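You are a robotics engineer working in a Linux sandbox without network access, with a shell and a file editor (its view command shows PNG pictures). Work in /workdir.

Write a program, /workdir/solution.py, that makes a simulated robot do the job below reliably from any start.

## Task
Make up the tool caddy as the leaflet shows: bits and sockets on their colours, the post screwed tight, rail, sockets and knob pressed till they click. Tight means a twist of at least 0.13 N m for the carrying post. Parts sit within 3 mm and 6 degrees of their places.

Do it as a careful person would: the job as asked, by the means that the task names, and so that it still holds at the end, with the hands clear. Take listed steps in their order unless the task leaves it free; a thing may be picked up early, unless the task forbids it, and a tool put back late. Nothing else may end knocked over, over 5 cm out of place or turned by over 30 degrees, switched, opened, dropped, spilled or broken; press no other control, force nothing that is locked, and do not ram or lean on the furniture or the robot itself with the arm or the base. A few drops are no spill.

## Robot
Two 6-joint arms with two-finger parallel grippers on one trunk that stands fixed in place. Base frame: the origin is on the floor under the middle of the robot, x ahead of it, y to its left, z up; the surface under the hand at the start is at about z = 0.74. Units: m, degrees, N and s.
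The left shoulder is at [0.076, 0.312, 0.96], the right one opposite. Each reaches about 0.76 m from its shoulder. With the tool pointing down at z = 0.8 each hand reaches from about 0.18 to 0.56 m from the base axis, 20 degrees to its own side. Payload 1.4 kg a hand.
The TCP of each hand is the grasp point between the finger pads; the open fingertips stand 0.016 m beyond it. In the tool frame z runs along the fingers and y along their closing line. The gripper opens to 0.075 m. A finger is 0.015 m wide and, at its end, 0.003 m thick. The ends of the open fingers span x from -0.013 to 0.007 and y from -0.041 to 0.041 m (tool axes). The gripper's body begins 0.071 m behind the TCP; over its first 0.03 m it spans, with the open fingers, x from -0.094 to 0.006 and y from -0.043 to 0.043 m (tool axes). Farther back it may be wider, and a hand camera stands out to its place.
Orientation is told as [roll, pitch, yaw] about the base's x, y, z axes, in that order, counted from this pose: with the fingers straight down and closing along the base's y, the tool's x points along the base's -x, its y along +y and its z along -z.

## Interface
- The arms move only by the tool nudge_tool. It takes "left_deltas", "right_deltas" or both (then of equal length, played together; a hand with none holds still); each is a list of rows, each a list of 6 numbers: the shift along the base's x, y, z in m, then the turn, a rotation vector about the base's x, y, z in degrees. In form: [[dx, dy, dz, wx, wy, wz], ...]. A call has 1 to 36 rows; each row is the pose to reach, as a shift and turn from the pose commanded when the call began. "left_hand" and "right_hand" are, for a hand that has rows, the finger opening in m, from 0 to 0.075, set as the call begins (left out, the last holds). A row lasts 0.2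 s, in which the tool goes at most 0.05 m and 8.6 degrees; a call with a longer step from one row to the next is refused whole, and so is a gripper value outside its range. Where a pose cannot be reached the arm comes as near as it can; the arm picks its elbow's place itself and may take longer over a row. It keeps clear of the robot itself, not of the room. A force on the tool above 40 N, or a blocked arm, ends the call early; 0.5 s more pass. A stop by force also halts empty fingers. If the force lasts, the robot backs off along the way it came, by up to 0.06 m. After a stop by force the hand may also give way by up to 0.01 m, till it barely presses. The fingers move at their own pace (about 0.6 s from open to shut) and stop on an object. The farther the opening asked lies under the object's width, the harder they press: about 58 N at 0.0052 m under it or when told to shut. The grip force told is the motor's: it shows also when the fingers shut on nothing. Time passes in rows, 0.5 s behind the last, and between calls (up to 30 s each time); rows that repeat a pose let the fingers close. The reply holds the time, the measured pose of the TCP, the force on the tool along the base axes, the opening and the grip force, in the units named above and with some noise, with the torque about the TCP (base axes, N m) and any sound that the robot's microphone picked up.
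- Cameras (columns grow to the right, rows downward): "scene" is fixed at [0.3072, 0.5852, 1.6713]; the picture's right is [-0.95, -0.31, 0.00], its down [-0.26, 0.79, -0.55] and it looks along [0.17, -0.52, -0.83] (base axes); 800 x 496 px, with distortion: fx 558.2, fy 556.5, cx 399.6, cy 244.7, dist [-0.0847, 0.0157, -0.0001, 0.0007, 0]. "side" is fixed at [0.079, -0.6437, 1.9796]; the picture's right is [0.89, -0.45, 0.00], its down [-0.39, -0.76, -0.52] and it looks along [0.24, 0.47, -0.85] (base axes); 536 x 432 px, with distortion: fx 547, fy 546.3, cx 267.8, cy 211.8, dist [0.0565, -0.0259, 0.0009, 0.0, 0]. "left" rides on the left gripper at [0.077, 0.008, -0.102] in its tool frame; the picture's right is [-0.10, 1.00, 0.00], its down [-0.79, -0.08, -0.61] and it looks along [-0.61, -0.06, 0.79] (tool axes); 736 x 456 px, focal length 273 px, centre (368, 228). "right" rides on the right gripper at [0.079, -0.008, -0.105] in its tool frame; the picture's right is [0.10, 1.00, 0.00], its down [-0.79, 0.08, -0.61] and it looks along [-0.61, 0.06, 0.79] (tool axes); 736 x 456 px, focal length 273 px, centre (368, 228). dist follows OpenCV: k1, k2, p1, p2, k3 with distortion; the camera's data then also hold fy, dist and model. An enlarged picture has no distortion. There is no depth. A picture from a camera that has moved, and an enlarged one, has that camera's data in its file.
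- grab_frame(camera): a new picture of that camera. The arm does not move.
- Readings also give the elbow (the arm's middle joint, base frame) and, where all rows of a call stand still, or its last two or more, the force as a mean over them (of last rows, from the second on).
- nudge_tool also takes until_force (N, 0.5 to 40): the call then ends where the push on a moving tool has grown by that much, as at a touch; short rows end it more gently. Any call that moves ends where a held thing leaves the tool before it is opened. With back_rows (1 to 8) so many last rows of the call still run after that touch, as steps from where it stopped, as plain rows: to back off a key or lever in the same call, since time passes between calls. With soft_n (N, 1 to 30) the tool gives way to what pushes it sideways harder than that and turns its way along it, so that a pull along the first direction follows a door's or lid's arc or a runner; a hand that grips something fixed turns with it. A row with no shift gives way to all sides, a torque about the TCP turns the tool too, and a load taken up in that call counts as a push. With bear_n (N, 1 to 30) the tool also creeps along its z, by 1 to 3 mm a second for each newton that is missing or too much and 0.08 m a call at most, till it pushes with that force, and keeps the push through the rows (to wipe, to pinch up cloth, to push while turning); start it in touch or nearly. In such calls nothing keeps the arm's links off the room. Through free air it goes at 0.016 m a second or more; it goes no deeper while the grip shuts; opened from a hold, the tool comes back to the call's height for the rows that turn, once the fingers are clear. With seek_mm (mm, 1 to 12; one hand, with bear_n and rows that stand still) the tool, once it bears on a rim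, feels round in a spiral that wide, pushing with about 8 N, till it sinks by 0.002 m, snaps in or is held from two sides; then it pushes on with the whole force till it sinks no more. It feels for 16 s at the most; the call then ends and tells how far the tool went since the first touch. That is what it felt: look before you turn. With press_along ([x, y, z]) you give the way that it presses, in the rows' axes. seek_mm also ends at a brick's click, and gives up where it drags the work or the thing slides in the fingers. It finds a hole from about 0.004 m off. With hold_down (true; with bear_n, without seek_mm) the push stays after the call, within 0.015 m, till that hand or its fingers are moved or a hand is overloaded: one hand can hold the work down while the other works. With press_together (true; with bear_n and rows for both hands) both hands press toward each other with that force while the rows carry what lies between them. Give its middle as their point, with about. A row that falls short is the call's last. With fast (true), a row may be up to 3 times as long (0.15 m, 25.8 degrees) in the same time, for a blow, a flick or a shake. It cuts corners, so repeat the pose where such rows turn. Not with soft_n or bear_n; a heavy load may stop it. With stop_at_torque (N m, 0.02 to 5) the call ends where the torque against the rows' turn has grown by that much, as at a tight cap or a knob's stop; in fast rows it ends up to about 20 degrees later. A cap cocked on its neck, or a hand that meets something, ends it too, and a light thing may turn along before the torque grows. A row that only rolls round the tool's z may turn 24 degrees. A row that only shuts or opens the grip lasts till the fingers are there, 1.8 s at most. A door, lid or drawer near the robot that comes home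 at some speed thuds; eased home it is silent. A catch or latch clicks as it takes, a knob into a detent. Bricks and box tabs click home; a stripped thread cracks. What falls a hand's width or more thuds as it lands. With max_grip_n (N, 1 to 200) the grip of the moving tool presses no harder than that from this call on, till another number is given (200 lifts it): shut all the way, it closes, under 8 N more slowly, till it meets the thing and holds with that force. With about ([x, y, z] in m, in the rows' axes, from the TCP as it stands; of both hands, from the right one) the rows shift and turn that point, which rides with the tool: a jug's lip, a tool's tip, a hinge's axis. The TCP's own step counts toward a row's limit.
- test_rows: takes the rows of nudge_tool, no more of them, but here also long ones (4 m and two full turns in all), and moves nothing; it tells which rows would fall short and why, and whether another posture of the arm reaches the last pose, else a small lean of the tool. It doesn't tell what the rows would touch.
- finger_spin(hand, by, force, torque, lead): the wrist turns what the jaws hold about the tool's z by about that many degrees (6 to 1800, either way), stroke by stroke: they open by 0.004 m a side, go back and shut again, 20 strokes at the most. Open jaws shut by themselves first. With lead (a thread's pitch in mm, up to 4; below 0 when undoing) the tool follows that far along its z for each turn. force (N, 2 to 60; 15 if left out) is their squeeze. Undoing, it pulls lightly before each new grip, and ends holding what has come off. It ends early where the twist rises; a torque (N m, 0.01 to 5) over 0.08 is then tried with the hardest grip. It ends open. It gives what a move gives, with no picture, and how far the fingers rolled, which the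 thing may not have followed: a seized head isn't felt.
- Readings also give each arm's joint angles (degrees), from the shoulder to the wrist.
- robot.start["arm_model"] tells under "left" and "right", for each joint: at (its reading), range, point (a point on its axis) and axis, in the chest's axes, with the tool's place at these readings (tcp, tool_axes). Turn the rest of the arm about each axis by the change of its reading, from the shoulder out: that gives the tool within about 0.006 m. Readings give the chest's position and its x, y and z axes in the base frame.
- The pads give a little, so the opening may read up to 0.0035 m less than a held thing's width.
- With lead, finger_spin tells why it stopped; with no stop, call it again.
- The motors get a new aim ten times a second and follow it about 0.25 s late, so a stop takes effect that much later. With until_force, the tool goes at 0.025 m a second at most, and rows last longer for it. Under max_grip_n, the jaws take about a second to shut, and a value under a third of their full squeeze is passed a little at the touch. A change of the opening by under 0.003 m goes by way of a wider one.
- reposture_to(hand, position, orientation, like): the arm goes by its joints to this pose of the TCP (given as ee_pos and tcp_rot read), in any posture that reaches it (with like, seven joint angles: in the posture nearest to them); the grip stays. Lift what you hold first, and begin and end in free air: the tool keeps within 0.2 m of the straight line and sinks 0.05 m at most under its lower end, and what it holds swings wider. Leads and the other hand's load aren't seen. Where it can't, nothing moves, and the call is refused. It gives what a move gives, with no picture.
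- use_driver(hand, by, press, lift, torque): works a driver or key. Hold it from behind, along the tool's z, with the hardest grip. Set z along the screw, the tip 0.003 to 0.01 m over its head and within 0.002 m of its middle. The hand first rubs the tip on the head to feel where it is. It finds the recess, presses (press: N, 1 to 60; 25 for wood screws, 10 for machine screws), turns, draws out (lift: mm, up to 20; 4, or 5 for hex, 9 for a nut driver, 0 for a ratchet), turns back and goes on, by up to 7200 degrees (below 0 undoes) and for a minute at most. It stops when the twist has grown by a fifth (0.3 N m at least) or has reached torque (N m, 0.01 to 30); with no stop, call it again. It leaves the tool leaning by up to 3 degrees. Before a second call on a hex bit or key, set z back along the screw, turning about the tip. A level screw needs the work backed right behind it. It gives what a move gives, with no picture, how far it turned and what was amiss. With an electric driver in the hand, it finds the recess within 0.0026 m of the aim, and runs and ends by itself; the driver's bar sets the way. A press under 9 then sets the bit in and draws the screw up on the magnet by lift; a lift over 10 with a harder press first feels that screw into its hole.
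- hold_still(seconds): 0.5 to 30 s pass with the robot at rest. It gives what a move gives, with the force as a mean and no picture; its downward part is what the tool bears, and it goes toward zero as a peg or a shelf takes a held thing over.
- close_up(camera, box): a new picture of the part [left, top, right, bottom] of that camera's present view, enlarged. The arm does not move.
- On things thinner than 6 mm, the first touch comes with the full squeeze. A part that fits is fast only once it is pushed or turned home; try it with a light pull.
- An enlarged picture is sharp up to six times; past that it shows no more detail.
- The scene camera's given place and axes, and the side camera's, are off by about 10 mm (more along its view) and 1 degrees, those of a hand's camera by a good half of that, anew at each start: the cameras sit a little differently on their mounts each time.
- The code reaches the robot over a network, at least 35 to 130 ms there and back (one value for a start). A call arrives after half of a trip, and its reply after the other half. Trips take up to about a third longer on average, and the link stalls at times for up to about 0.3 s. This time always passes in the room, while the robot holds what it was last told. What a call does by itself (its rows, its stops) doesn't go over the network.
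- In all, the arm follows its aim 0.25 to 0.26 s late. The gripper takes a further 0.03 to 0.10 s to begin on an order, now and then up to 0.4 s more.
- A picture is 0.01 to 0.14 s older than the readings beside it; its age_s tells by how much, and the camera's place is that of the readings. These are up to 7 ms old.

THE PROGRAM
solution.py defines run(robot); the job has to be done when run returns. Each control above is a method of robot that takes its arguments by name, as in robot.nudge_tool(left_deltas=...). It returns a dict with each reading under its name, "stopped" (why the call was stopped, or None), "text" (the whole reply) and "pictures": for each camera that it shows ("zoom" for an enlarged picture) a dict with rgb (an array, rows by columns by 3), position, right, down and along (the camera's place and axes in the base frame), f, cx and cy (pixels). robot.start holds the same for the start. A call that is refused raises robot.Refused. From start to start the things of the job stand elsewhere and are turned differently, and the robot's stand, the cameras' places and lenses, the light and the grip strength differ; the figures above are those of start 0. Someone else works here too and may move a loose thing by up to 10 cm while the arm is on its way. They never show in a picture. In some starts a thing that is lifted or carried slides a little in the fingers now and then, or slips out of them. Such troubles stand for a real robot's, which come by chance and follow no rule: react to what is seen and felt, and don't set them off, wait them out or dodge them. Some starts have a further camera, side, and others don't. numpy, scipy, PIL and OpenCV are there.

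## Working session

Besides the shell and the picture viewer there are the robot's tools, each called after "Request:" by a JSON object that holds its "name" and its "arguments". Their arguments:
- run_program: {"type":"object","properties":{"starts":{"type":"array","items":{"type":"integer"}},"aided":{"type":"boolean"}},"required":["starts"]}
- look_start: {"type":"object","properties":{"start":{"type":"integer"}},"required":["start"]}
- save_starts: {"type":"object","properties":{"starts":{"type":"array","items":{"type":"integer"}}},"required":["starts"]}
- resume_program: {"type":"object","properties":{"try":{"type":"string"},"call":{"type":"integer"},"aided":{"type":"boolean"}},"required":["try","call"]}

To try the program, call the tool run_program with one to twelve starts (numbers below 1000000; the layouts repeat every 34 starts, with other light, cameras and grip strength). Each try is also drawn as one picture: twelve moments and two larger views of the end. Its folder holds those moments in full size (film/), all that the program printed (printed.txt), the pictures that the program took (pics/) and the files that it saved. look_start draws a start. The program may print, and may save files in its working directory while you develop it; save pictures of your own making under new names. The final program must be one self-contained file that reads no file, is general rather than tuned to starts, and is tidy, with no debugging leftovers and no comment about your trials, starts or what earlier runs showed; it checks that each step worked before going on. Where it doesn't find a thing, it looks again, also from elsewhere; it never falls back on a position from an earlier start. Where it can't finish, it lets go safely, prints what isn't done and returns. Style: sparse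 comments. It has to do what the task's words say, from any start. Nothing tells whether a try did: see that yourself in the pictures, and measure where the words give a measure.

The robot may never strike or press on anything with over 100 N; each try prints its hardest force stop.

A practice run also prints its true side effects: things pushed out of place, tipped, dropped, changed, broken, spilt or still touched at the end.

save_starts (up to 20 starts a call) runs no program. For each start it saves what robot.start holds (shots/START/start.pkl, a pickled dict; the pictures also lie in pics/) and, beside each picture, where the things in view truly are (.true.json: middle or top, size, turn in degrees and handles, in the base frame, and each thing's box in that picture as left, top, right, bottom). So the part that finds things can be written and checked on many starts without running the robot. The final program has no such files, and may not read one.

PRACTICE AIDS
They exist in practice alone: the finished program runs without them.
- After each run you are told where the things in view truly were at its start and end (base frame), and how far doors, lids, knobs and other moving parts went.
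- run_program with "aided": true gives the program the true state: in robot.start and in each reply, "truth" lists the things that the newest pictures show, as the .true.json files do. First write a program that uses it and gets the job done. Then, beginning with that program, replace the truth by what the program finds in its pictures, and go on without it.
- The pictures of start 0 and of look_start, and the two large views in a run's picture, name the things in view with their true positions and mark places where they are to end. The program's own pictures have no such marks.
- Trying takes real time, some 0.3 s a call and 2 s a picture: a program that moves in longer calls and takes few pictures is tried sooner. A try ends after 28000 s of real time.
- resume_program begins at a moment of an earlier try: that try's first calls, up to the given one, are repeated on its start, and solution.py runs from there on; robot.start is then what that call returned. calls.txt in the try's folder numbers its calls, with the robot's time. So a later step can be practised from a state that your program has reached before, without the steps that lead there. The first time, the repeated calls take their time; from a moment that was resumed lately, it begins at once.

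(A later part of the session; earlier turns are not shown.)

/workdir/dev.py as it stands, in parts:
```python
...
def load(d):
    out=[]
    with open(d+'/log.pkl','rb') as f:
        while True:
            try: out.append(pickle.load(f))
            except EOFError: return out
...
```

```bash
cd /workdir; cat exp.py ck.py dev.py t7.py ov.py off.py; ls runs | tr '\n' ' '; cat solution.py | head -80
```

```text
from ck import *
DEPTH={'level':7,'driver':12,'post':12,'knob':10,'rail':8,'socket':9,'holder':7,'bit':17}
def rep(tag,arm,goal,r):
    e=arm.pose[:3,3]-goal[:3,3]; print('   %s'%tag,(e*1e3).round(1),np.degrees(turn_of(arm.pose[:3,:3]@goal[:3,:3].T)).round(1),'F',arm.force,r['stopped'] or '',*snd(r))
def seat(J,part,st):
    arm=st.arm; kind=part.name.split()[-1]; depth=DEPTH[kind]*MM; W=J.world
    goal,hold=J.line_up(part,st,depth)
    rep('above',arm,goal,arm.settle(raised(goal,depth+.003),.3))
    rep('down',arm,goal,arm.line(raised(arm.true(arm.order),-(depth+.006) if kind!='post' else -.012),.08))
    for F in {'post':(4,),'knob':(4,8,13,18),'rail':(4,8,13,18),'socket':(4,8,13,18)}.get(kind,(4,)):
        r=arm.press(raised(goal,arm.pose[2,3]-goal[2,3]),F); rep('press%d'%F,arm,goal,r)
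        if 'heard' in r['text']: break
    if kind=='post':
        save(J,'post on stud')
        for k in range(3):
            r=J.robot.finger_spin(hand=arm.hand,by=1440,lead=1.25,torque=.2); arm.note(r); arm.order=arm.q; rep('spin',arm,goal,r)
            if arm.pose[2,3]-goal[2,3]<.002 or r['stopped']: break
    arm.press(arm.pose,0,2)
    part.pose=W.base.pose@part.seat; part.fitted=True
    J.let_go(arm,st.width,.008)
    v=J.look(arm); B=J.sight_caddy(v,part.seat[:3,3])
    if B is not None:
        f=fit([v],part.shape,B@part.seat,[1.5,1.5,2,.5,.5,1*(part.turns>0)],W.bodies(part,W.base)); print('   seated %.2f'%f.support,sh(inv(B@part.seat)@f.pose))
def do(J,parts):
    for part in parts:
        for k in range(3):
            st=plan_step(J.world,part,J.arms); print(part.name,st.arm.hand,'%.1f'%st.merit,st.final,'lean %.0f'%np.degrees(np.arccos(min(1,-st.hold[2,2]))))
            J.pick(part,st)
            if st.final: seat(J,part,st); save(J,part.name); break
            J.set_down(part,st); save(J,'staged')
from dev import *
from job import *
def save(J,tag=''):
    n=J.robot.n+getattr(J,'n0',0)
    S=dict(n=n,table=J.world.table,things=[(t.pose,t.fitted,t.seat) for t in J.world.things],out=J.arms.index(J.out) if J.out else None,
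           arms=[{k:v for k,v in a.__dict__.items() if k not in('robot','reply')} for a in J.arms],extra=getattr(J,'extra',None))
    pickle.dump(S,open(f'ck_{n}.pkl','wb')); print('== ck',n,tag,'t=%.0f'%max(a.reply['clock'] for a in J.arms))
def restore(robot,path,cls=None):
    S=pickle.load(open(path,'rb')); cls=cls or Job; st=robot.start
    robot.start=pickle.load(open('/workdir/shots/0/start.pkl','rb')); J=cls(robot); robot.start=st
    J.n0=S['n']; J.world.table=S['table']; J.extra=S['extra']
    for t,(p,f,s) in zip(J.world.things,S['things']): t.pose,t.fitted=p,f
    for a,x in zip(J.arms,S['arms']): a.__dict__.update(x)
    J.out=None if S['out'] is None else J.arms[S['out']]
    return J
def sh(T): return (small(T)*np.repeat([1e3,57.3],3)).round(1)
def snd(r): return [l for l in r['text'].split('\n') if not l.startswith(('clock','left','right','chest','stops so'))]
import sys, pickle, time, numpy as np, cv2
sys.path.insert(0,'/workdir/src')
from kin import *
np.set_printoptions(precision=4,suppress=True,linewidth=170)
class Rec:
    """wraps the robot; logs every call to log.pkl"""
    def __init__(s,robot):
        s._r=robot; s.start=robot.start; s.Refused=robot.Refused; s.n=0; s._f=open('log.pkl','wb'); s._put('start',{},robot.start)
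    def _put(s,name,kw,r):
        d={k:v for k,v in r.items() if k!='pictures'}
        d['pictures']={c:{k:v for k,v in p.items() if k!='rgb'} for c,p in r.get('pictures',{}).items()}
        pickle.dump((s.n,name,kw,d),s._f); s._f.flush()
    def __getattr__(s,name):
        def call(**kw):
            r=getattr(s._r,name)(**kw); s.n+=1; s._put(name,kw,r); return r
        return call
def load(d):
    out=[]
    with open(d+'/log.pkl','rb') as f:
        while True:
            try: out.append(pickle.load(f))
            except EOFError: return out
def cam(p): return frame(np.array([p['right'],p['down'],p['along']]).T,p['position'])
def last(k=1):
    import glob; return sorted(glob.glob('/workdir/runs/*'))[-k]
import json, glob
def pic(path):
    p=json.load(open(path[:-4]+'.json')); p['rgb']=cv2.imread(path)[:,:,::-1].copy(); return p
def proj(p,C,P):
    Q=put(inv(C),P); return Q[...,:2]/Q[...,2:]*p['f']+[p['cx'],p['cy']]
def ortho(p,C,T,x0,x1,y0,y1,res,z=0,grid=None):
    xs=np.arange(x0,x1,res); ys=np.arange(y1,y0,-res); X,Y=np.meshgrid(xs,ys)
    uv=proj(p,C,put(T,np.stack([X,Y,X*0+z],-1))).astype(np.float32)
    im=cv2.remap(p['rgb'],uv[...,0]-.5,uv[...,1]-.5,cv2.INTER_CUBIC)[:,:,::-1].copy()
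    if grid: im=gridded(im,x0,x1,y0,y1,res,grid)
    return im
def gridded(im,x0,x1,y0,y1,res,grid):
    o=im.copy()
    for x in np.arange(np.ceil(x0/grid)*grid,x1,grid):
        c=int(round((x-x0)/res)); cv2.line(o,(c,0),(c,im.shape[0]),(255,255,255),1); cv2.putText(im,'%d'%round(x*1000),(c+2,12),0,0.4,(0,255,255),1)
    for y in np.arange(np.ceil(y0/grid)*grid,y1,grid):
        c=int(round((y1-y)/res)); cv2.line(o,(0,c),(im.shape[1],c),(255,255,255),1); cv2.putText(im,'%d'%round(y*1000),(2,c-2),0,0.4,(0,255,255),1)
    return cv2.addWeighted(im,0.82,o,0.18,0)

def loadp(d):
    """log entries with the picture's path attached"""
    L=load(d); fs=[f for f in sorted(glob.glob(d+'/pics/*.png')) if '/000_' not in f]; fs.sort(key=lambda f:int(f.split('/')[-1].split('_')[0])); k=0
    for n,name,kw,r in L[1:]:
        if name in('close_up','grab_frame'): r['path']=fs[k]; k+=1
    return L
def plane_view(p,O,ex,ey,x0,x1,y0,y1,res,grid=0.01):
    ex=np.array(ex,float);ey=np.array(ey,float)
    return ortho(p,p['C'],frame(np.array([ex,ey,np.cross(ex,ey)]).T,O),x0,x1,y0,y1,res,0,grid)
def side_view(p,O,x0,x1,y0,y1,res,grid=0.01):
    d=p['C'][:3,3]-O; ex=np.array([-d[1],d[0],0])/np.hypot(d[0],d[1]); return plane_view(p,O,ex,[0,0,1],x0,x1,y0,y1,res,grid)
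def tri(obs):
    A=0;b=0
    for p,u,v in obs:
        d=p['C'][:3,:3]@[(u-p['cx'])/p['f'],(v-p['cy'])/p['f'],1]; d/=np.linalg.norm(d); M=np.eye(3)-np.outer(d,d); A=A+M; b=b+M@p['C'][:3,3]
    X=np.linalg.solve(A,b); return X,[ (proj(p,p['C'],X)-[u,v]).round(1) for p,u,v in obs]
def overlay(view,shape,pose,others=(),im=None,col=(0,255,0)):
    import vision
    im=view.rgb[:,:,::-1].copy() if im is None else im
    for u,v in vision.outline(view,shape,pose,others,500)[1]: cv2.circle(im,(int((u-.5)*8),int((v-.5)*8)),4,col,-1,cv2.LINE_AA,3)
    return im
def crop(view,im,shape,pose,size=(480,300),pad=1.25):
    uv=view.project(put(pose,shape.corners())); lo=np.maximum(uv.min(0),0);hi=np.minimum(uv.max(0),view.size); c=(lo+hi)/2; s=max(((hi-lo)/size).max()*pad,.3)
    return cv2.warpAffine(im,np.array([[1/s,0,size[0]/2-c[0]/s],[0,1/s,size[1]/2-c[1]/s]]),size,flags=cv2.INTER_CUBIC)
def desc(T): return '%.4f %.4f %.4f | %.1f %.1f %.1f'%(*T[:3,3],*Rot.from_matrix(T[:3,:3]).as_euler('xyz',degrees=True))
# planner dry run over all layouts from the truth
from off import *
from plan import *
from t6 import TN
import pickle
A,V=getrun('runs/010_start1',0); arms=list(A.values())
def build(s):
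    W=World(); T=truth(s); rng=np.random.default_rng(s); W.table=np.ones(cells(.004).shape[:2],bool)
    W.base.pose=tpose(T['caddy base'])
    for t in W.parts:
        n=TN.get(t.name,t.name.replace(' ',' ringed '))
        if n in T: t.pose=tpose(T[n],90*(t.name=='driver'))
    c=np.mean([b.pose[:3,3] for b in W.bits if b.pose is not None],0); W.block.pose=flat(c[0],c[1],.744,np.pi/2)
    W.trays[0].pose=flat(c[0]+.063,c[1]-.01,.74,0); W.trays[1].pose=flat(c[0]+.063,c[1]-.568,.74,0)
    W.post.pose=flat(c[0]+.135,c[1]-.535,.744,0)
    W.leaflet.pose=flat(max([.73]+[put(t.pose,t.shape.corners())[:,0].max()+.01 for t in W.known() if abs(t.middle[1]-c[1]+.29)<.21]),c[1]-.29,.74,0)
    for t in W.parts:
        while t.pose is None:
            p=np.r_[rng.uniform(.33,.72),rng.uniform(-.55,0),0]; R=Relief(W.known()); p[2]=W.floor(p[None])[0]
            if p[2]<.75 and np.hypot(p[0]-.06,p[1]+.3)<.66 and (R.under(p+footprint(t),8)==round((p[2]-.74)*1e3)).all(): t.pose=frame(None,p)
    return W
def lean(T): return np.degrees(np.arccos(min(1,-T[2,2])))
def say(st): return '%s%.1f/%d%s'%(st.arm.hand[0],st.merit,lean(st.grasp),'' if st.final else '>')
if __name__=='__main__':
  for s in map(int,sys.argv[1:]):
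    t0=time.time(); W=build(s); st,bl=plan_drag(W,arms); o='%d base %.2f %.2f %d'%(s,*W.base.pose[:2,3],np.degrees(yaw_of(W.base.pose)))
    if st:
        o+=' -> %.2f %.2f %s %s'%(*st.target[:2,3],say(st),[b.name for b in bl])
        for b in bl:
            off=Relief([type('T',(),dict(pose=p,shape=W.base.shape)) for p in between(W.base.pose,st.target,4)])
            s2=plan_step(W,b,arms,off); o+=' '+(say(s2) if s2 else 'NONE')
            if s2: b.pose=s2.target
        W.move_base(st.target)
    o+=' |'
    for t in W.parts:
        o+=' '+t.name[:3]+':'
        if t is W.post and '-v' in sys.argv: pass
        for k in range(4):
            st=plan_step(W,t,arms)
            if st is None: o+='NONE'; break
            o+=say(st); t.pose=st.target
            if st.final: break
        t.pose=W.base.pose@t.seat; t.fitted=True
    print(o,'%.0fs'%(time.time()-t0),flush=True)
from off import *
from ck import *
def offjob(ckp):
    r=Fake(); r.start=None; return restore(r,ckp)
def getview(J,L,n):
    for m,name,kw,rep in L[1:]:
        if m==n: break
        if 'left_opening' in rep:
            for a in J.arms: a.note(rep)
    a=J.arms[kw['camera']=='right']; p=pic(rep['path']); p.update(list(rep['pictures'].values())[0]); v=View(p,a); v.rgb=p['rgb']; return v
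def draw(v,items,box=None,k=3):
    im=cv2.resize(v.rgb[:,:,::-1],None,fx=k,fy=k,interpolation=cv2.INTER_CUBIC)
    for i,(s,p) in enumerate(items):
        for u,w in outline(v,s,p,items[:i]+items[i+1:],300)[1]: cv2.circle(im,(int((u*k-.5)*8),int((w*k-.5)*8)),8,[(0,255,0),(0,255,255),(255,255,255),(255,0,255)][i%4],-1,cv2.LINE_AA,3)
    return im if box is None else im[box[1]*k:box[3]*k,box[0]*k:box[2]*k]
from dev import *
from vision import *
from parts import *
from arm import *
from calib import *
from truth import truth
import time
d=np.radians
class Fake: pass
def getrun(dr,upto=10**9):
    L=loadp(dr); r=Fake(); r.start=L[0][3]; A={h:Arm(r,h) for h in ARM_Y}; V=[]
    for a in A.values(): a.errors=SAG.copy()
    for n,name,kw,rep in L[1:]:
        if n>upto: break
        if 'path' in rep and kw['camera'] in A:
            a=A[kw['camera']]; p=pic(rep['path']); p.update(list(rep['pictures'].values())[0]); v=View(p,a); v.rgb=v.image; v.n=n; V.append(v)
        elif 'left_opening' in rep:
            for a in A.values(): a.note(rep)
    return A,V
def tpose(t,dy=0): return flat(*t['centre'][:2],t['foot_top_z'][0],d(t['yaw']+dy))
def getcal(s):
    A,V=getrun(f'runs/010_start{s}'); E,B=pickle.load(open('/workdir/cal10.pkl','rb'))[s]
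    for h,a in A.items(): a.errors=E[h]
    for v in V: v.place()
    return A,V,B
def mosa(V,z,x0=.15,x1=1.0,y0=-.75,y1=.7,res=.002):
    X,Y=np.meshgrid(np.arange(x1,x0,-res),np.arange(y1,y0,-res),indexing='ij'); P=np.stack([X,Y,X*0+z],-1); acc=0;W=0
    for v in V:
        uv=v.project(P); dd=np.linalg.norm(P-v.eye,axis=-1); w=v.sees(uv)*((v.eye[2]-z)/dd**2)**6
        acc=acc+w[...,None]*v.sample(uv); W=W+w
    return (acc/(W[...,None]+1e-9)).astype(np.uint8)[:,:,::-1].copy()
001_start0 004_start1 005_start34 006_start0 007_start0 008_start0 009_start0 009_start36 010_start1 010_start13 010_start18 010_start2 010_start3 010_start30 011_start0 011_start1 012_start0 013_start0 014_start0 015_start0 016_start0 017_start0 018_start0 019_start0 020_start0 020_start1 021_start0 import sys; sys.path.insert(0,'/workdir')
from exp import *
import exp
def trial(arm,goal,rim,method):
    arm.settle(raised(goal,rim+.002),.3)
    start=arm.order; Jc=jacobian(arm.hand,arm.q); Ji=np.linalg.inv(Jc)[:,:3]; wind=-Jc[2]/STIFFNESS
    def err(): return arm.pose[:3,3]-goal[:3,3]
    down=err()[2]-rim+.005
    def o(xy,dz,F): return start+Ji@np.r_[xy,-dz]+wind*F
    c=np.zeros(2); F=1.5
    arm.play(np.array([o(c,down*a,F*b) for a,b in ((.4,0),(.7,0),(1,0),(1,.5),(1,1))])); tr=[err()]; lag=.002
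    for k in range(10):
        if err()[2]<rim-.0018: break
        if method=='circle':
            c=c-.6*err()[:2]; R=.003+.0005*k
            arm.play(np.array([o(c+R*min(1,(i+1)/3,(15-i)/3)*np.array([np.cos(i*.6+2*k),np.sin(i*.6+2*k)]),down,F) for i in range(16)]))
        elif method=='tap':
            want=min(.0005*k,.0016)*np.array([np.cos(2.4*k),np.sin(2.4*k)])
            c=c-.5*(err()[:2]-(last if k else 0)); last=want
            arm.play(np.array([o(c+want,down*a,F*b) for a,b in ((.5,0),(-.3,0),(-.3,0),(.2,0),(.6,0),(1,0),(1,1))]))
        else:
            want=(.0014+.0001*k)*np.array([np.cos(2.5*k),np.sin(2.5*k)]); way=want-err()[:2]; way/=np.linalg.norm(way)
            arm.play(np.linspace(arm.order,o(c+want+lag*way,down,F),6)[1:]); m=want-err()[:2]
            lag=np.clip(lag+.5*m@way,0,.006); c=c+.4*m
        tr.append(err())
    ok=err()[2]<rim-.0018; e=err()
    arm.play(np.linspace(arm.order,o(np.zeros(2),-.006,0),6)[1:])
    return ok,np.array(tr)*1e3
def seat(J,part,st):
    arm=st.arm; W=J.world
    goal,hold=J.line_up(part,st,.009)
    for off in ((0,0),(1.5,0),(0,1.5),(-1.5,0),(0,-1.5)):
        for m in ('circle','tap','star'):
            ok,tr=trial(arm,frame(None,np.r_[off,0]*MM)@goal,.009,m); tr[:,:2]+=off
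            print(off,m,ok,len(tr),' '.join('%.1f,%.1f,%.0f'%tuple(t) for t in tr[-5:]))
    J.in_hand(part,st,J.look(arm))
    arm.settle(raised(goal,.011),.3)
    r=arm.play(np.array([arm.order]*3),bear_n=12,seek_mm=4,press_along=[0,0,-1]); rep('seek',arm,goal,r); arm.order=arm.q
    part.pose=W.base.pose@part.seat; part.fitted=True
    J.let_go(arm,st.width,.008)
exp.seat=seat
def run(robot):
    J=restore(Rec(robot),'/workdir/runs/018_start0/ck_551.pkl'); W=J.world
    do(J,[W.sockets[k] for k in (5,0,1)])
    print('\n'*1)
```

View /workdir/start0/pics/000_scene.png

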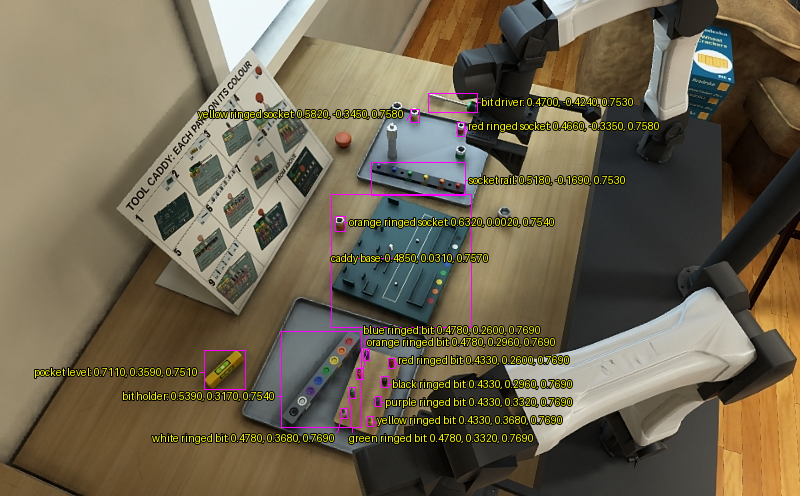

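```bash
cd /workdir; ls runs/018_start0 | head -30; tail -40 runs/018_start0/printed.txt; cat tr.py; ls runs/018_start0/pics | head -5; ls runs/021_start0/pics | head; head -5 runs/021_start0/calls.txt | cut -c1-200
```

```text
calls.txt
ck_551.pkl
ck_582.pkl
ck_614.pkl
ck_644.pkl
ck_671.pkl
ck_699.pkl
ck_731.pkl
film
film.png
log.pkl
pics
printed.txt
solution.py
   down [ 0.7  0.4 15.8] [ 0.2 -0.7 -0.1] F [-1.6  0.7 12.4] 
   press4 [-0.2  0.7 17.5] [ 0.1 -0.8  0. ] F [1.1 0.5 3.3] 
   press8 [-0.5  0.3 16.9] [ 0.1 -0.7  0.1] F [0.7 0.2 5.2] 
   press13 [-1.1 -0.1 15.8] [-0.2 -0.5  0.2] F [-0.2 -0.1 10.9] 
   press18 [-1.1 -0.4 14.9] [-0.3 -0.7  0.1] F [ 0.   0.3 16.4] 
   base 0.93 197 [ 0.4 -0.2  1.  -0.3  0.1 -0.1]
   seated 0.43 [-2.5 -2.1  0.1 -0.1  0.   0. ]
== ck 671 green socket t=858
blue socket right -3.5 True lean 42
   pick 0.90 [-1.2  1.3  0.7 -0.  -0.   0. ]
   grip 22.6 of 24.0 [-7.6  0.7 -6.9  0.6  0.2 -0.4]
   resync [ 0.001 -0.     0.001 -0.009 -0.031 -0.014]
   held 0.49 225 [-2.7 -0.5 -1.2  0.   1.  -0. ]
   base 0.94 172 [ 0.9  0.7  0.5 -0.1  0.1 -0.1]
   carrier 0.71 95 [-0.4 -0.3  0.5 -0.   0.   0.2]
   above [ 1.3  1.8 16.3] [ 0.8 -0.1  0.1] F [-3.2 -1.1  7.4] 
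   down [11.  11.6 13.6] [ 3.2 -2.4  0.6] F [-2.6 -1.5  8.2] 
   press4 [ 1.9  4.8 15.4] [ 1.8 -1.7  0.8] F [1.4 1.3 2.5] 
   press8 [ 1.   2.  12.8] [ 1.  -1.5  0.7] F [1.3 1.6 3.1] 
   press13 [0.2 0.7 8.7] [ 0.5 -1.7  0.8] F [1.  1.7 7.4] 
   press18 [-1.3 -0.1  4.8] [ 0.4 -1.5  0.7] F [-0.7 -0.9 14.4] 
   base 0.82 218 [-0.7 -0.5 -0.1 -0.3  0.2  0.1]
   seated 0.59 [ 0.8 -0.2 -1.   0.1 -0.2 -0. ]
== ck 699 blue socket t=894
purple socket right -0.4 True lean 0
   resync [-0.001  0.001  0.005  0.     0.026  0.014]
   pick 0.79 [ 0.1  1.   0.  -0.   0.  -0. ]
   grip 24.9 of 26.0 [  0.2   0.6   0.6   0.1   0.1 -60.1]
   held 0.95 192 [-0.1 -0.7  0.4 -0.  -0.  -0. ]
   base 0.98 147 [ 0.4  1.3  0.6 -0.   0.2 -0.3]
   carrier 0.59 66 [ 0.5 -0.5  0.   0.  -0.   0.1]
   above [-0.3  0.  11.3] [ 0.   0.1 -0. ] F [ 0.1 -1.  -1. ] 
   down [1.9 1.4 8.8] [ 0.4 -0.4 -0.1] F [0.3 0.1 3.7] 
   press4 [1.  1.9 8.6] [ 0.3 -0.1  0.1] F [-1.2 -0.5  3.4] 
   press8 [1.  1.4 7.8] [0.1 0.  0. ] F [-0.3  0.   8.1] 
   press13 [1.1 1.1 7.3] [-0.1  0.   0. ] F [ 0.3 -0.9 13.7] 
   press18 [1.  1.  6.6] [-0.2  0.2  0. ] F [ 2.7  1.6 17.9] 
   base 0.96 188 [-1.1 -1.9  0.9 -0.   0.1  0.3]
   seated 0.60 [1.3 2.2 3.1 0.1 0.  0. ]
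== ck 731 purple socket t=930
from dev import *
dr=sys.argv[1]; a,b=int(sys.argv[2]),int(sys.argv[3]); h=None
for n,name,kw,r in load('runs/'+dr):
    if not a<=n<=b: continue
    if name in('close_up','grab_frame'): print(n,name,kw); continue
    h=kw.get('hand') or ('left' if 'left_deltas' in kw else 'right' if 'right_deltas' in kw else h or 'left')
    rows=kw.get(h+'_deltas',[[0]*6]); o={k:v for k,v in kw.items() if 'deltas' not in k}
    print(n,h[0],len(rows),(np.array(rows[-1][:3])*1e3).round(1),o,'t%.1f'%r['clock'],(np.array(r[h+'_ee_pos'])*1e3).round(1),np.array(r[h+'_tcp_rot']),'F',r[h+'_wrist_force'],'op %.1f'%(r[h+'_opening']*1e3),r['stopped'] or '',*[l for l in r['text'].split('\n') if not l.startswith(('clock','left','right','chest'))])
491_zoom.json
491_zoom.png
507_zoom.json
507_zoom.png
524_zoom.json
1006_zoom.json
1006_zoom.png
1117_zoom.json
1117_zoom.png
605_zoom.json
605_zoom.png
609_zoom.json
609_zoom.png
621_zoom.json
621_zoom.png
1 2.0 s nudge_tool
2 4.0 s nudge_tool
3 5.4 s nudge_tool
4 5.5 s close_up
5 7.3 s nudge_tool
```

```bash
cd /workdir; grep -l reposture runs/*/solution.py; grep -h reposture runs/*/solution.py | sort -u | cut -c1-220; for r in 015 016 017; do echo "--- $r"; grep -c . runs/${r}_start0/solution.py; done; cat runs/016_start0/solution.py; tail -32 runs/016_start0/printed.txt | cut -c1-200
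```

```text
runs/005_start34/solution.py
runs/006_start0/solution.py
runs/007_start0/solution.py
            try: R.reposture_to(hand=h,position=T[:3,3].tolist(),orientation=angles(T).tolist())
        R.reposture_to(hand=h,position=T[:3,3].tolist(),orientation=angles(T).tolist()); R.hold_still(seconds=0.5)
        R.reposture_to(hand=h,position=home[:3,3].tolist(),orientation=[0,0,0])
    t=time.time(); r=robot.reposture_to(hand='right',position=[0.4,-0.1,0.9],orientation=[0,0,60]); show('repost',r,t)
--- 015
28
--- 016
31
--- 017
8
import sys; sys.path.insert(0,'/workdir')
from exp import *
def run(robot):
    J=restore(Rec(robot),'/workdir/runs/014_start0/ck_260.pkl'); W=J.world; arm=J.arms[0]
    arm.play(arm.order[None])
    seat=W.base.pose@W.post.seat
    def about(T,a): return frame(None,axis)@frame(rot(2,a))@frame(None,-axis)@T
    def height(tag):
        v=J.look(arm); B=J.sight_caddy(v,W.post.seat[:3,3])
        f=fit([v],W.post.shape,raised(B@W.post.seat,.001),[1.5,1.5,2,.5,.5,0],W.bodies(W.post,W.base)); print(tag,'post %.2f'%f.support,sh(inv(B@W.post.seat)@f.pose))
    axis=arm.pose[:3,3].copy(); T0=arm.pose; z0=T0[2,3]
    def at(q6,z):
        T=about(T0,q6-q60); T[2,3]=z; return T
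    q60=arm.q[5]; cur=q60; over=0
    for k in range(9):
        while cur>np.radians(-85) and over<9:
            d=np.degrees(cur)+90 if k<6 else 5 if over else 15
            z=arm.pose[2,3]
            q=arm.joints(np.array([at(cur-np.radians(d*f),z-.001) for f in np.linspace(0,1,9)[1:]])); cur-=np.radians(d)
            r=arm.follow(q,1.0,rest=2,**({'stop_at_torque':.15} if k<6 else {}))
            over+=over>0 or r['left_wrist_torque'][2]>.12
            if k<6 or over: print('  %d %4.0f lag %.1f'%(k,np.degrees(cur),np.degrees(wrap(yaw_of(arm.pose)-yaw_of(at(cur,z))))),((arm.pose[:3,3]-axis)*1e3).round(1),r['left_wrist_torque'],r['left_wrist_force'],r['stopped'] or '',*snd(r))
            if over in(2,4,6): height('in')
        arm.play(arm.q[None]); arm.grip(.034)
        if k>=5: height('stroke %d'%k)
        if over>=9: break
        cur=np.radians(90); z=z0-.006
        arm.follow(arm.joints(np.array([at(a,z) for a in np.linspace(arm.q[5],cur,10)])),1.5)
        arm.settle(at(cur,z)); arm.grip(0)
    arm.line(raised(arm.pose,.05))
    W.post.pose=W.base.pose@W.post.seat; W.post.fitted=True; save(J,'post')
  0  -90 lag 12.4 [ 0.2 -0.9 -0.1] [0.22, 0.32, 0.01] [0.5, 0.9, -0.2] stopped in row 4 (left hand): the torque grew by the amount asked; the commanded pose is now the measured one stopped in row 4 (l
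  1  -90 lag 0.9 [-1.2 -4.1 -5.7] [0.01, 0.22, 0.07] [1.3, -1.4, 0.8] 
  2  -90 lag 0.6 [-0.6 -1.7 -6.7] [0.19, 0.25, 0.06] [-3.1, 2.5, -0.5] 
  3  -90 lag 0.9 [-1.4 -3.3 -6.6] [-0.03, 0.09, 0.05] [0.9, 0.4, 0.0] 
  4  -90 lag 1.2 [-1.7 -3.5 -6.2] [0.04, 0.39, 0.07] [5.1, -3.5, 1.3] 
  5  -90 lag 0.9 [-1.9 -3.6 -2.8] [-0.11, 0.09, 0.03] [0.0, 0.0, -0.3] 
   base 0.82 297 [ 2.3 -0.3  0.7 -0.1 -0.2 -0.5]
stroke 5 post 0.86 [ 0.3 -0.2  0.9  0.1 -0.1 -0. ]
   base 0.82 298 [-1.1  0.6  0.9 -0.  -0.2  0.1]
stroke 6 post 0.87 [ 0.1 -0.2  0.2  0.1 -0.1  0. ]
   base 0.81 298 [ 0.3 -0.4  0.6 -0.  -0.2  0. ]
stroke 7 post 0.84 [ 0.2 -0.2 -0.4  0.1 -0.2 -0. ]
  8  -60 lag 1.6 [-1.1 -3.  -6.8] [-0.01, 0.02, 0.14] [2.0, -1.0, 1.6] 
  8  -65 lag 1.8 [-1.  -2.4 -7. ] [0.1, 0.21, 0.15] [-1.5, -0.1, 1.7] 
   base 0.95 300 [-1.7 -0.6  0.4 -0.1 -0.2  0.1]
in post 0.81 [ 0.6  0.  -0.9  0.2  0.1  0. ]
  8  -70 lag 2.1 [-1.4 -2.8 -7.1] [0.13, 0.12, 0.14] [0.7, -0.3, 1.4] 
  8  -75 lag 2.1 [-1.8 -3.5 -6.6] [0.07, 0.1, 0.18] [3.1, -2.4, 1.0] 
   base 0.89 305 [ 1.4 -0.1  0.9  0.  -0.2 -0.2]
in post 0.83 [ 0.3  0.1 -0.6  0.2 -0.1  0. ]
  8  -80 lag 2.3 [-2.  -3.1 -7.2] [0.04, 0.08, 0.19] [-3.7, 0.2, 0.6] 
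  8  -85 lag 2.8 [-1.7 -2.9 -7.1] [0.03, 0.12, 0.27] [-1.0, -0.4, 1.3] 
   base 0.87 300 [-0.4  0.6  0.6  0.  -0.2 -0. ]
in post 0.83 [ 0.2  0.1 -0.5  0.1 -0.1  0. ]
  8  -90 lag 3.7 [-0.8 -1.4 -6.6] [0.07, 0.23, 0.48] [4.1, -4.2, 2.2] 
   base 0.80 303 [-0.5  0.1  0.8 -0.  -0.2  0.3]
stroke 8 post 0.86 [-0.1  0.  -0.4 -0.  -0.2 -0. ]
== ck 394 post t=508
```

```bash
cd /workdir; cat t6.py truth.py; python3 - <<'E'
from dev import *
import collections
c=collections.Counter()
for d in sorted(glob.glob('runs/01[4-9]*')+glob.glob('runs/02*')):
    for n,name,kw,r in load(d):
        if r.get('stopped'): c[r['stopped'][:150]]+=1
        for l in r.get('text','').split('\n'):
            if l.startswith('heard'): c[l[:80]]+=1
for k,v in c.most_common(): print(v,k)
L=load('runs/014_start0'); print(L[0][3]['truth'][0]); print([t['name'] for t in L[50][3].get('truth',[])], L[50][1])
E
```

```text
from off import *
from world import *
TN={'level':'pocket level','driver':'bit driver','rail':'socket rail','holder':'bit holder'}
def terr(t,T):
    n=TN.get(t.name,t.name.replace(' ',' ringed '))
    if n not in T or t.pose is None: return ''
    e=(inv(tpose(T[n],90*(t.name=='driver')))@t.pose)
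    return '(%.1f %.1f %.1f|%.1f)'%(*(t.pose[:3,3]-tpose(T[n])[:3,3])*1e3,np.degrees(yaw_of(e))*(t.turns>0))
def topdown(W,V):
    im=mosa(V,.75)
    for t in W.known():
        for pts in t.shape.solids:
            p=put(t.pose,pts); cv2.polylines(im,[cv2.convexHull((np.c_[(.7-p[:,1])/.002,(1-p[:,0])/.002]*8).astype(np.int32))],True,(0,255,255),1,cv2.LINE_AA,3)
    return im
if __name__=='__main__':
  import world; world.DEBUG=1
  ims=[]
  for s in map(int,sys.argv[1:]):
    A,V,B=getcal(s); S=V[:6]+V[13:19]; W=World(); W.base.pose=B; T=truth(s); t0=time.time()
    W.map_table(V); print(s,'map %.1f'%(time.time()-t0),[desc(t.pose) if t.pose is not None else None for t in (*W.trays,W.block,W.leaflet)])
    m=W.find_bits(V); print('  bits',m.max(1).round(2),np.sort(m,1)[:,-2].round(2),' '.join(terr(b,T) for b in W.bits))
    o=''
    for t in (W.holder,W.rail,W.driver,W.level,W.knob,*W.sockets,W.post):
        t0=time.time(); sure,t.pose=W.find(t,V); o+=' %s %.2f %s %.1fs;'%(t.name[:6],sure,terr(t,T),time.time()-t0)
    print(' ',o); ims.append(topdown(W,V))
  from mont import mont
  mont(ims,2,'v/a.png')
import json, glob, pickle
def truth(s):
    T={}
    for f in glob.glob(f'/workdir/shots/{s}/pics/*.true.json'):
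        for t in json.load(open(f))['things']: T[t['name']]=t
    return T
def start(s): return pickle.load(open(f'/workdir/shots/{s}/start.pkl','rb'))
8 heard: snap
8 stopped in row 3 (right hand): it sank and bears again, or is held from two sides; the commanded pose is now the measured one
3 stopped in row 4 (right hand): the arm was blocked; the commanded pose is now the measured one
1 stopped in row 4 (left hand): the torque grew by the amount asked; the commanded pose is now the measured one
1 stopped in row 6 (left hand): the held thing left the tool; the commanded pose is now the measured one
1 stopped in row 4 (right hand): the arm was blocked (hand on something outside); the commanded pose is now the measured one
{'name': 'caddy base', 'centre': [0.485, 0.031, 0.757], 'size': [0.25, 0.196, 0.034], 'yaw': -95.0, 'tilt': 0, 'foot_top_z': [0.74, 0.774]}
['caddy base', 'bit holder', 'red ringed bit', 'orange ringed bit', 'yellow ringed bit', 'green ringed bit', 'blue ringed bit', 'purple ringed bit', 'white ringed bit', 'black ringed bit', 'pocket level', 'bit driver', 'socket rail', 'red ringed socket', 'orange ringed socket', 'yellow ringed socket'] nudge_tool
```

```bash
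cd /workdir; cut -c1-130 runs/021_start0/printed.txt | grep -v "^$" | head -80; cut -c1-150 runs/020_start1/printed.txt | tail -30
```

```text
purple socket right -0.3 True lean 0
   pick 0.77 [ 0.  -0.4  0.1 -0.   0.  -0. ]
   grip 24.8 of 26.0 [ -0.2   0.2   1.   -0.1  -0.1 -60. ]
   held 0.91 183 [ 0.9 -0.5  0.8 -0.   0.3 -0. ]
   base 0.95 192 [-2.8 -0.8  1.  -0.2  0.1  0.1]
   carrier 0.81 149 [-0.6  0.5 -0.1  0.  -0.  -0.6]
(0, 0) circle False 11 0.2,-0.6,9 0.1,-0.8,9 -0.3,-0.8,9 -1.0,0.2,8 -0.6,-0.3,8
(0, 0) tap False 11 0.3,0.8,9 -1.3,-0.6,8 -0.7,-1.6,8 -0.1,-0.3,8 -0.2,0.3,9
(0, 0) star False 11 1.9,-0.3,8 -0.5,1.5,9 1.6,-1.3,9 -0.0,1.6,9 0.5,-1.0,9
(1.5, 0) circle False 11 1.6,-0.1,8 1.7,0.4,8 1.3,-0.2,8 1.7,-0.7,8 1.2,0.7,9
(1.5, 0) tap False 11 2.3,1.3,9 1.1,0.3,8 0.3,-2.0,8 3.2,1.3,8 -0.4,-1.9,8
(1.5, 0) star False 11 2.5,-0.0,8 0.5,1.5,8 2.4,-1.2,8 1.1,1.6,8 1.7,-0.9,9
(0, 1.5) circle True 1 -1.5,1.9,6
(0, 1.5) tap True 1 -0.5,1.5,6
(0, 1.5) star False 11 2.1,2.0,8 -0.1,3.4,9 1.6,0.5,9 -0.0,3.9,9 0.2,0.6,9
(-1.5, 0) circle False 11 -2.2,1.3,9 -1.2,0.0,8 -1.5,-0.4,8 -2.1,0.4,8 -1.2,0.1,8
(-1.5, 0) tap True 2 -2.7,-0.1,8 0.0,0.2,7
(-1.5, 0) star True 1 -0.5,0.0,5
(0, -1.5) circle False 11 -0.2,-1.0,8 0.7,-1.5,8 0.2,-2.8,9 0.4,-2.7,9 0.4,-1.8,9
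(0, -1.5) tap False 11 0.4,-2.5,8 -0.1,-0.0,9 0.0,-2.3,8 -0.2,0.1,8 -1.7,-1.1,8
(0, -1.5) star False 11 1.6,-1.4,8 -0.5,0.2,8 1.0,-2.9,9 -0.3,0.3,8 0.4,-2.3,8
   held 0.92 182 [ 0.8 -0.6  0.9 -0.   0.5 -0. ]
   seek [-0.8  1.8  3.7] [-0.8  0.8 -0.1] F [-0.4 -0.2 -1.1] stopped in row 3 (right hand): it sank and bears again, or is held fr
== ck 785 purple socket t=1124
red socket right -2.3 True lean 30
   pick 0.88 [-1.1 -0.4  0.2 -0.  -0.   0. ]
   grip 15.5 of 17.0 [-0.1  0.7  0.3  0.  -0.1 -0. ]
   held 0.94 202 [-0.2 -0.8 -0.1 -0.1 -0.1  0. ]
   base 0.97 156 [ 0.4 -0.9  0.8 -0.2 -0.2 -0.1]
   carrier 0.78 187 [ 0.4  0.4  0.4  0.   0.  -0.4]
(0, 0) circle True 1 0.0,-0.3,5
(0, 0) tap True 2 1.0,1.2,9 0.4,-1.0,6
(0, 0) star True 1 -0.1,-0.1,6
(1.5, 0) circle False 11 1.9,-1.0,8 0.8,-0.2,9 2.3,-0.3,9 -0.0,0.1,8 1.9,-0.5,9
(1.5, 0) tap True 7 0.7,0.3,9 2.0,-0.4,9 1.8,1.9,9 -1.6,1.5,7 0.7,-0.4,6
(1.5, 0) star True 1 0.7,-0.3,7
(0, 1.5) circle True 1 -0.7,0.5,6
(0, 1.5) tap True 1 -0.5,0.9,6
(0, 1.5) star True 1 -0.8,0.5,6
(-1.5, 0) circle True 2 -3.1,-0.5,9 -0.6,0.6,6
(-1.5, 0) tap True 1 -1.4,0.8,6
(-1.5, 0) star True 3 -0.8,0.0,8 0.7,-0.9,8 -2.0,1.0,7
(0, -1.5) circle True 1 -0.0,-0.4,6
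(0, -1.5) tap True 1 0.2,-0.6,7
(0, -1.5) star True 1 0.4,-0.7,7
   held 0.94 207 [-0.6 -0.9 -0.4 -0.2  0.1 -0. ]
   seek [ 0.5 -0.1  1.2] [-0.1 -0.2 -0. ] F [2.2 3.1 0.9] stopped in row 3 (right hand): it sank and bears again, or is held from 
== ck 924 red socket t=1318
orange socket right -4.5 True lean 47
   pick 0.90 [-1.1  1.2 -1.1  0.  -0.   0. ]
   grip 16.7 of 18.0 [  5.   -0.7   1.3 -29.1   0.6 -27.3]
   resync [-0.008 -0.001 -0.004 -0.001 -0.019  0.011]
   held 0.51 212 [ 2.6 -0.8 -1.  -0.  -0.7  0. ]
   base 0.99 134 [-1.1  0.4  0.3 -0.1 -0.   0. ]
   carrier 0.61 145 [ 0.  -1.5  0.9  0.  -0.   0.2]
(0, 0) circle True 1 -1.9,-0.9,3
(0, 0) tap True 1 -1.5,-2.0,3
(0, 0) star True 1 1.4,-2.0,2
(1.5, 0) circle True 1 -1.3,-1.5,3
(1.5, 0) tap True 1 1.5,-2.1,2
(1.5, 0) star True 1 2.4,-0.9,3
(0, 1.5) circle True 1 -3.0,2.0,3
(0, 1.5) tap True 1 0.0,0.8,3
(0, 1.5) star True 1 -0.2,1.0,3
(-1.5, 0) circle True 1 -0.2,0.2,3
(-1.5, 0) tap True 1 -2.3,-1.5,3
(-1.5, 0) star True 1 -3.3,-1.9,3
(0, -1.5) circle True 1 0.2,-2.4,3
(0, -1.5) tap True 1 -1.2,-2.7,3
(0, -1.5) star True 1 -0.9,-2.1,3
   held 0.51 215 [ 2.1 -0.8 -0.7 -0.  -0.8  0. ]
   seek [12.1 13.3 -4.6] [ 3.3 -3.4 -0.5] F [0. 0. 0.] stopped in row 3 (right hand): it sank and bears again, or is held from two
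== ck 1060 orange socket t=1463
cmd  10  20  30  40  50  60  70  80  70  60  50  40  30  20  10   0 -10 -20 -30 -40 -30 -20 -10   0
j1    0   1   6   7  24  39  46  49  49  44  29  36  29  26  11  15   1 -11 -28 -24 -26 -24 -21  -6 others 1.14
j2    0  11  17  17  17  20  21  38  50  48  50  57  54  51  46  54  53  52  49  51  44  40  33  37 others 0.51
j3  -12  -9  19  18  13  32  52  52  41  33 -20 -20   7   7   7 -18 -20 -21 -38 -38 -38 -19 -20 -22 others 0.61
j4    1   1   1   1   2   1   1  69  82  91  30  29  29  29  29 -30 -30 -19 -19 -26 -38 -26 -26 -26 others 0.37
j5    0   0  -2  30  29  29  29  29  31  31  29  30  30  30  31 -12 -12 -12 -10 -40 -40 -40 -40 -38 others 0.48
0.002 1
[[ 0.6  0.1 -0.3  0.3 -0.4  0.5  0.7 -0.5 -0.9 -0.8 -0.6 -0.5]
 [ 0.1 -0.8  0.2 -0.2  0.1  0.  -0.9 -0.3 -0.  -1.  -0.2 -0.8]
 [ 1.1  0.5  1.4  2.2  1.4  3.1  0.8 -0.1 -1.3 -2.3 -2.1 -2.3]]
0.002 4
[[ 0.3  1.  -0.5 -0.6  0.7  0.5 -0.2 -0.6 -0.4 -0.4 -0.7 -0.5]
 [ 0.1  0.8  0.2  0.2  0.6  0.7  0.5  0.3  0.6  0.4  0.3  0.4]
 [ 1.9  3.5  2.5  2.8  4.2  4.4  2.1  0.3  0.5 -0.1 -0.9 -1. ]]
0.004 4
[[ 0.6  0.1  1.2  0.6  0.5  0.5 -0.2 -0.   0.1 -0.3 -0.3 -1.5]
 [ 0.8  0.5  0.9  0.7  0.4  1.1  0.5  0.  -0.2  0.3  0.1 -0.9]
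 [ 3.9  3.7  6.1  5.7  6.4  6.6  2.9  1.2  0.7 -0.5 -2.5 -1.8]]
```

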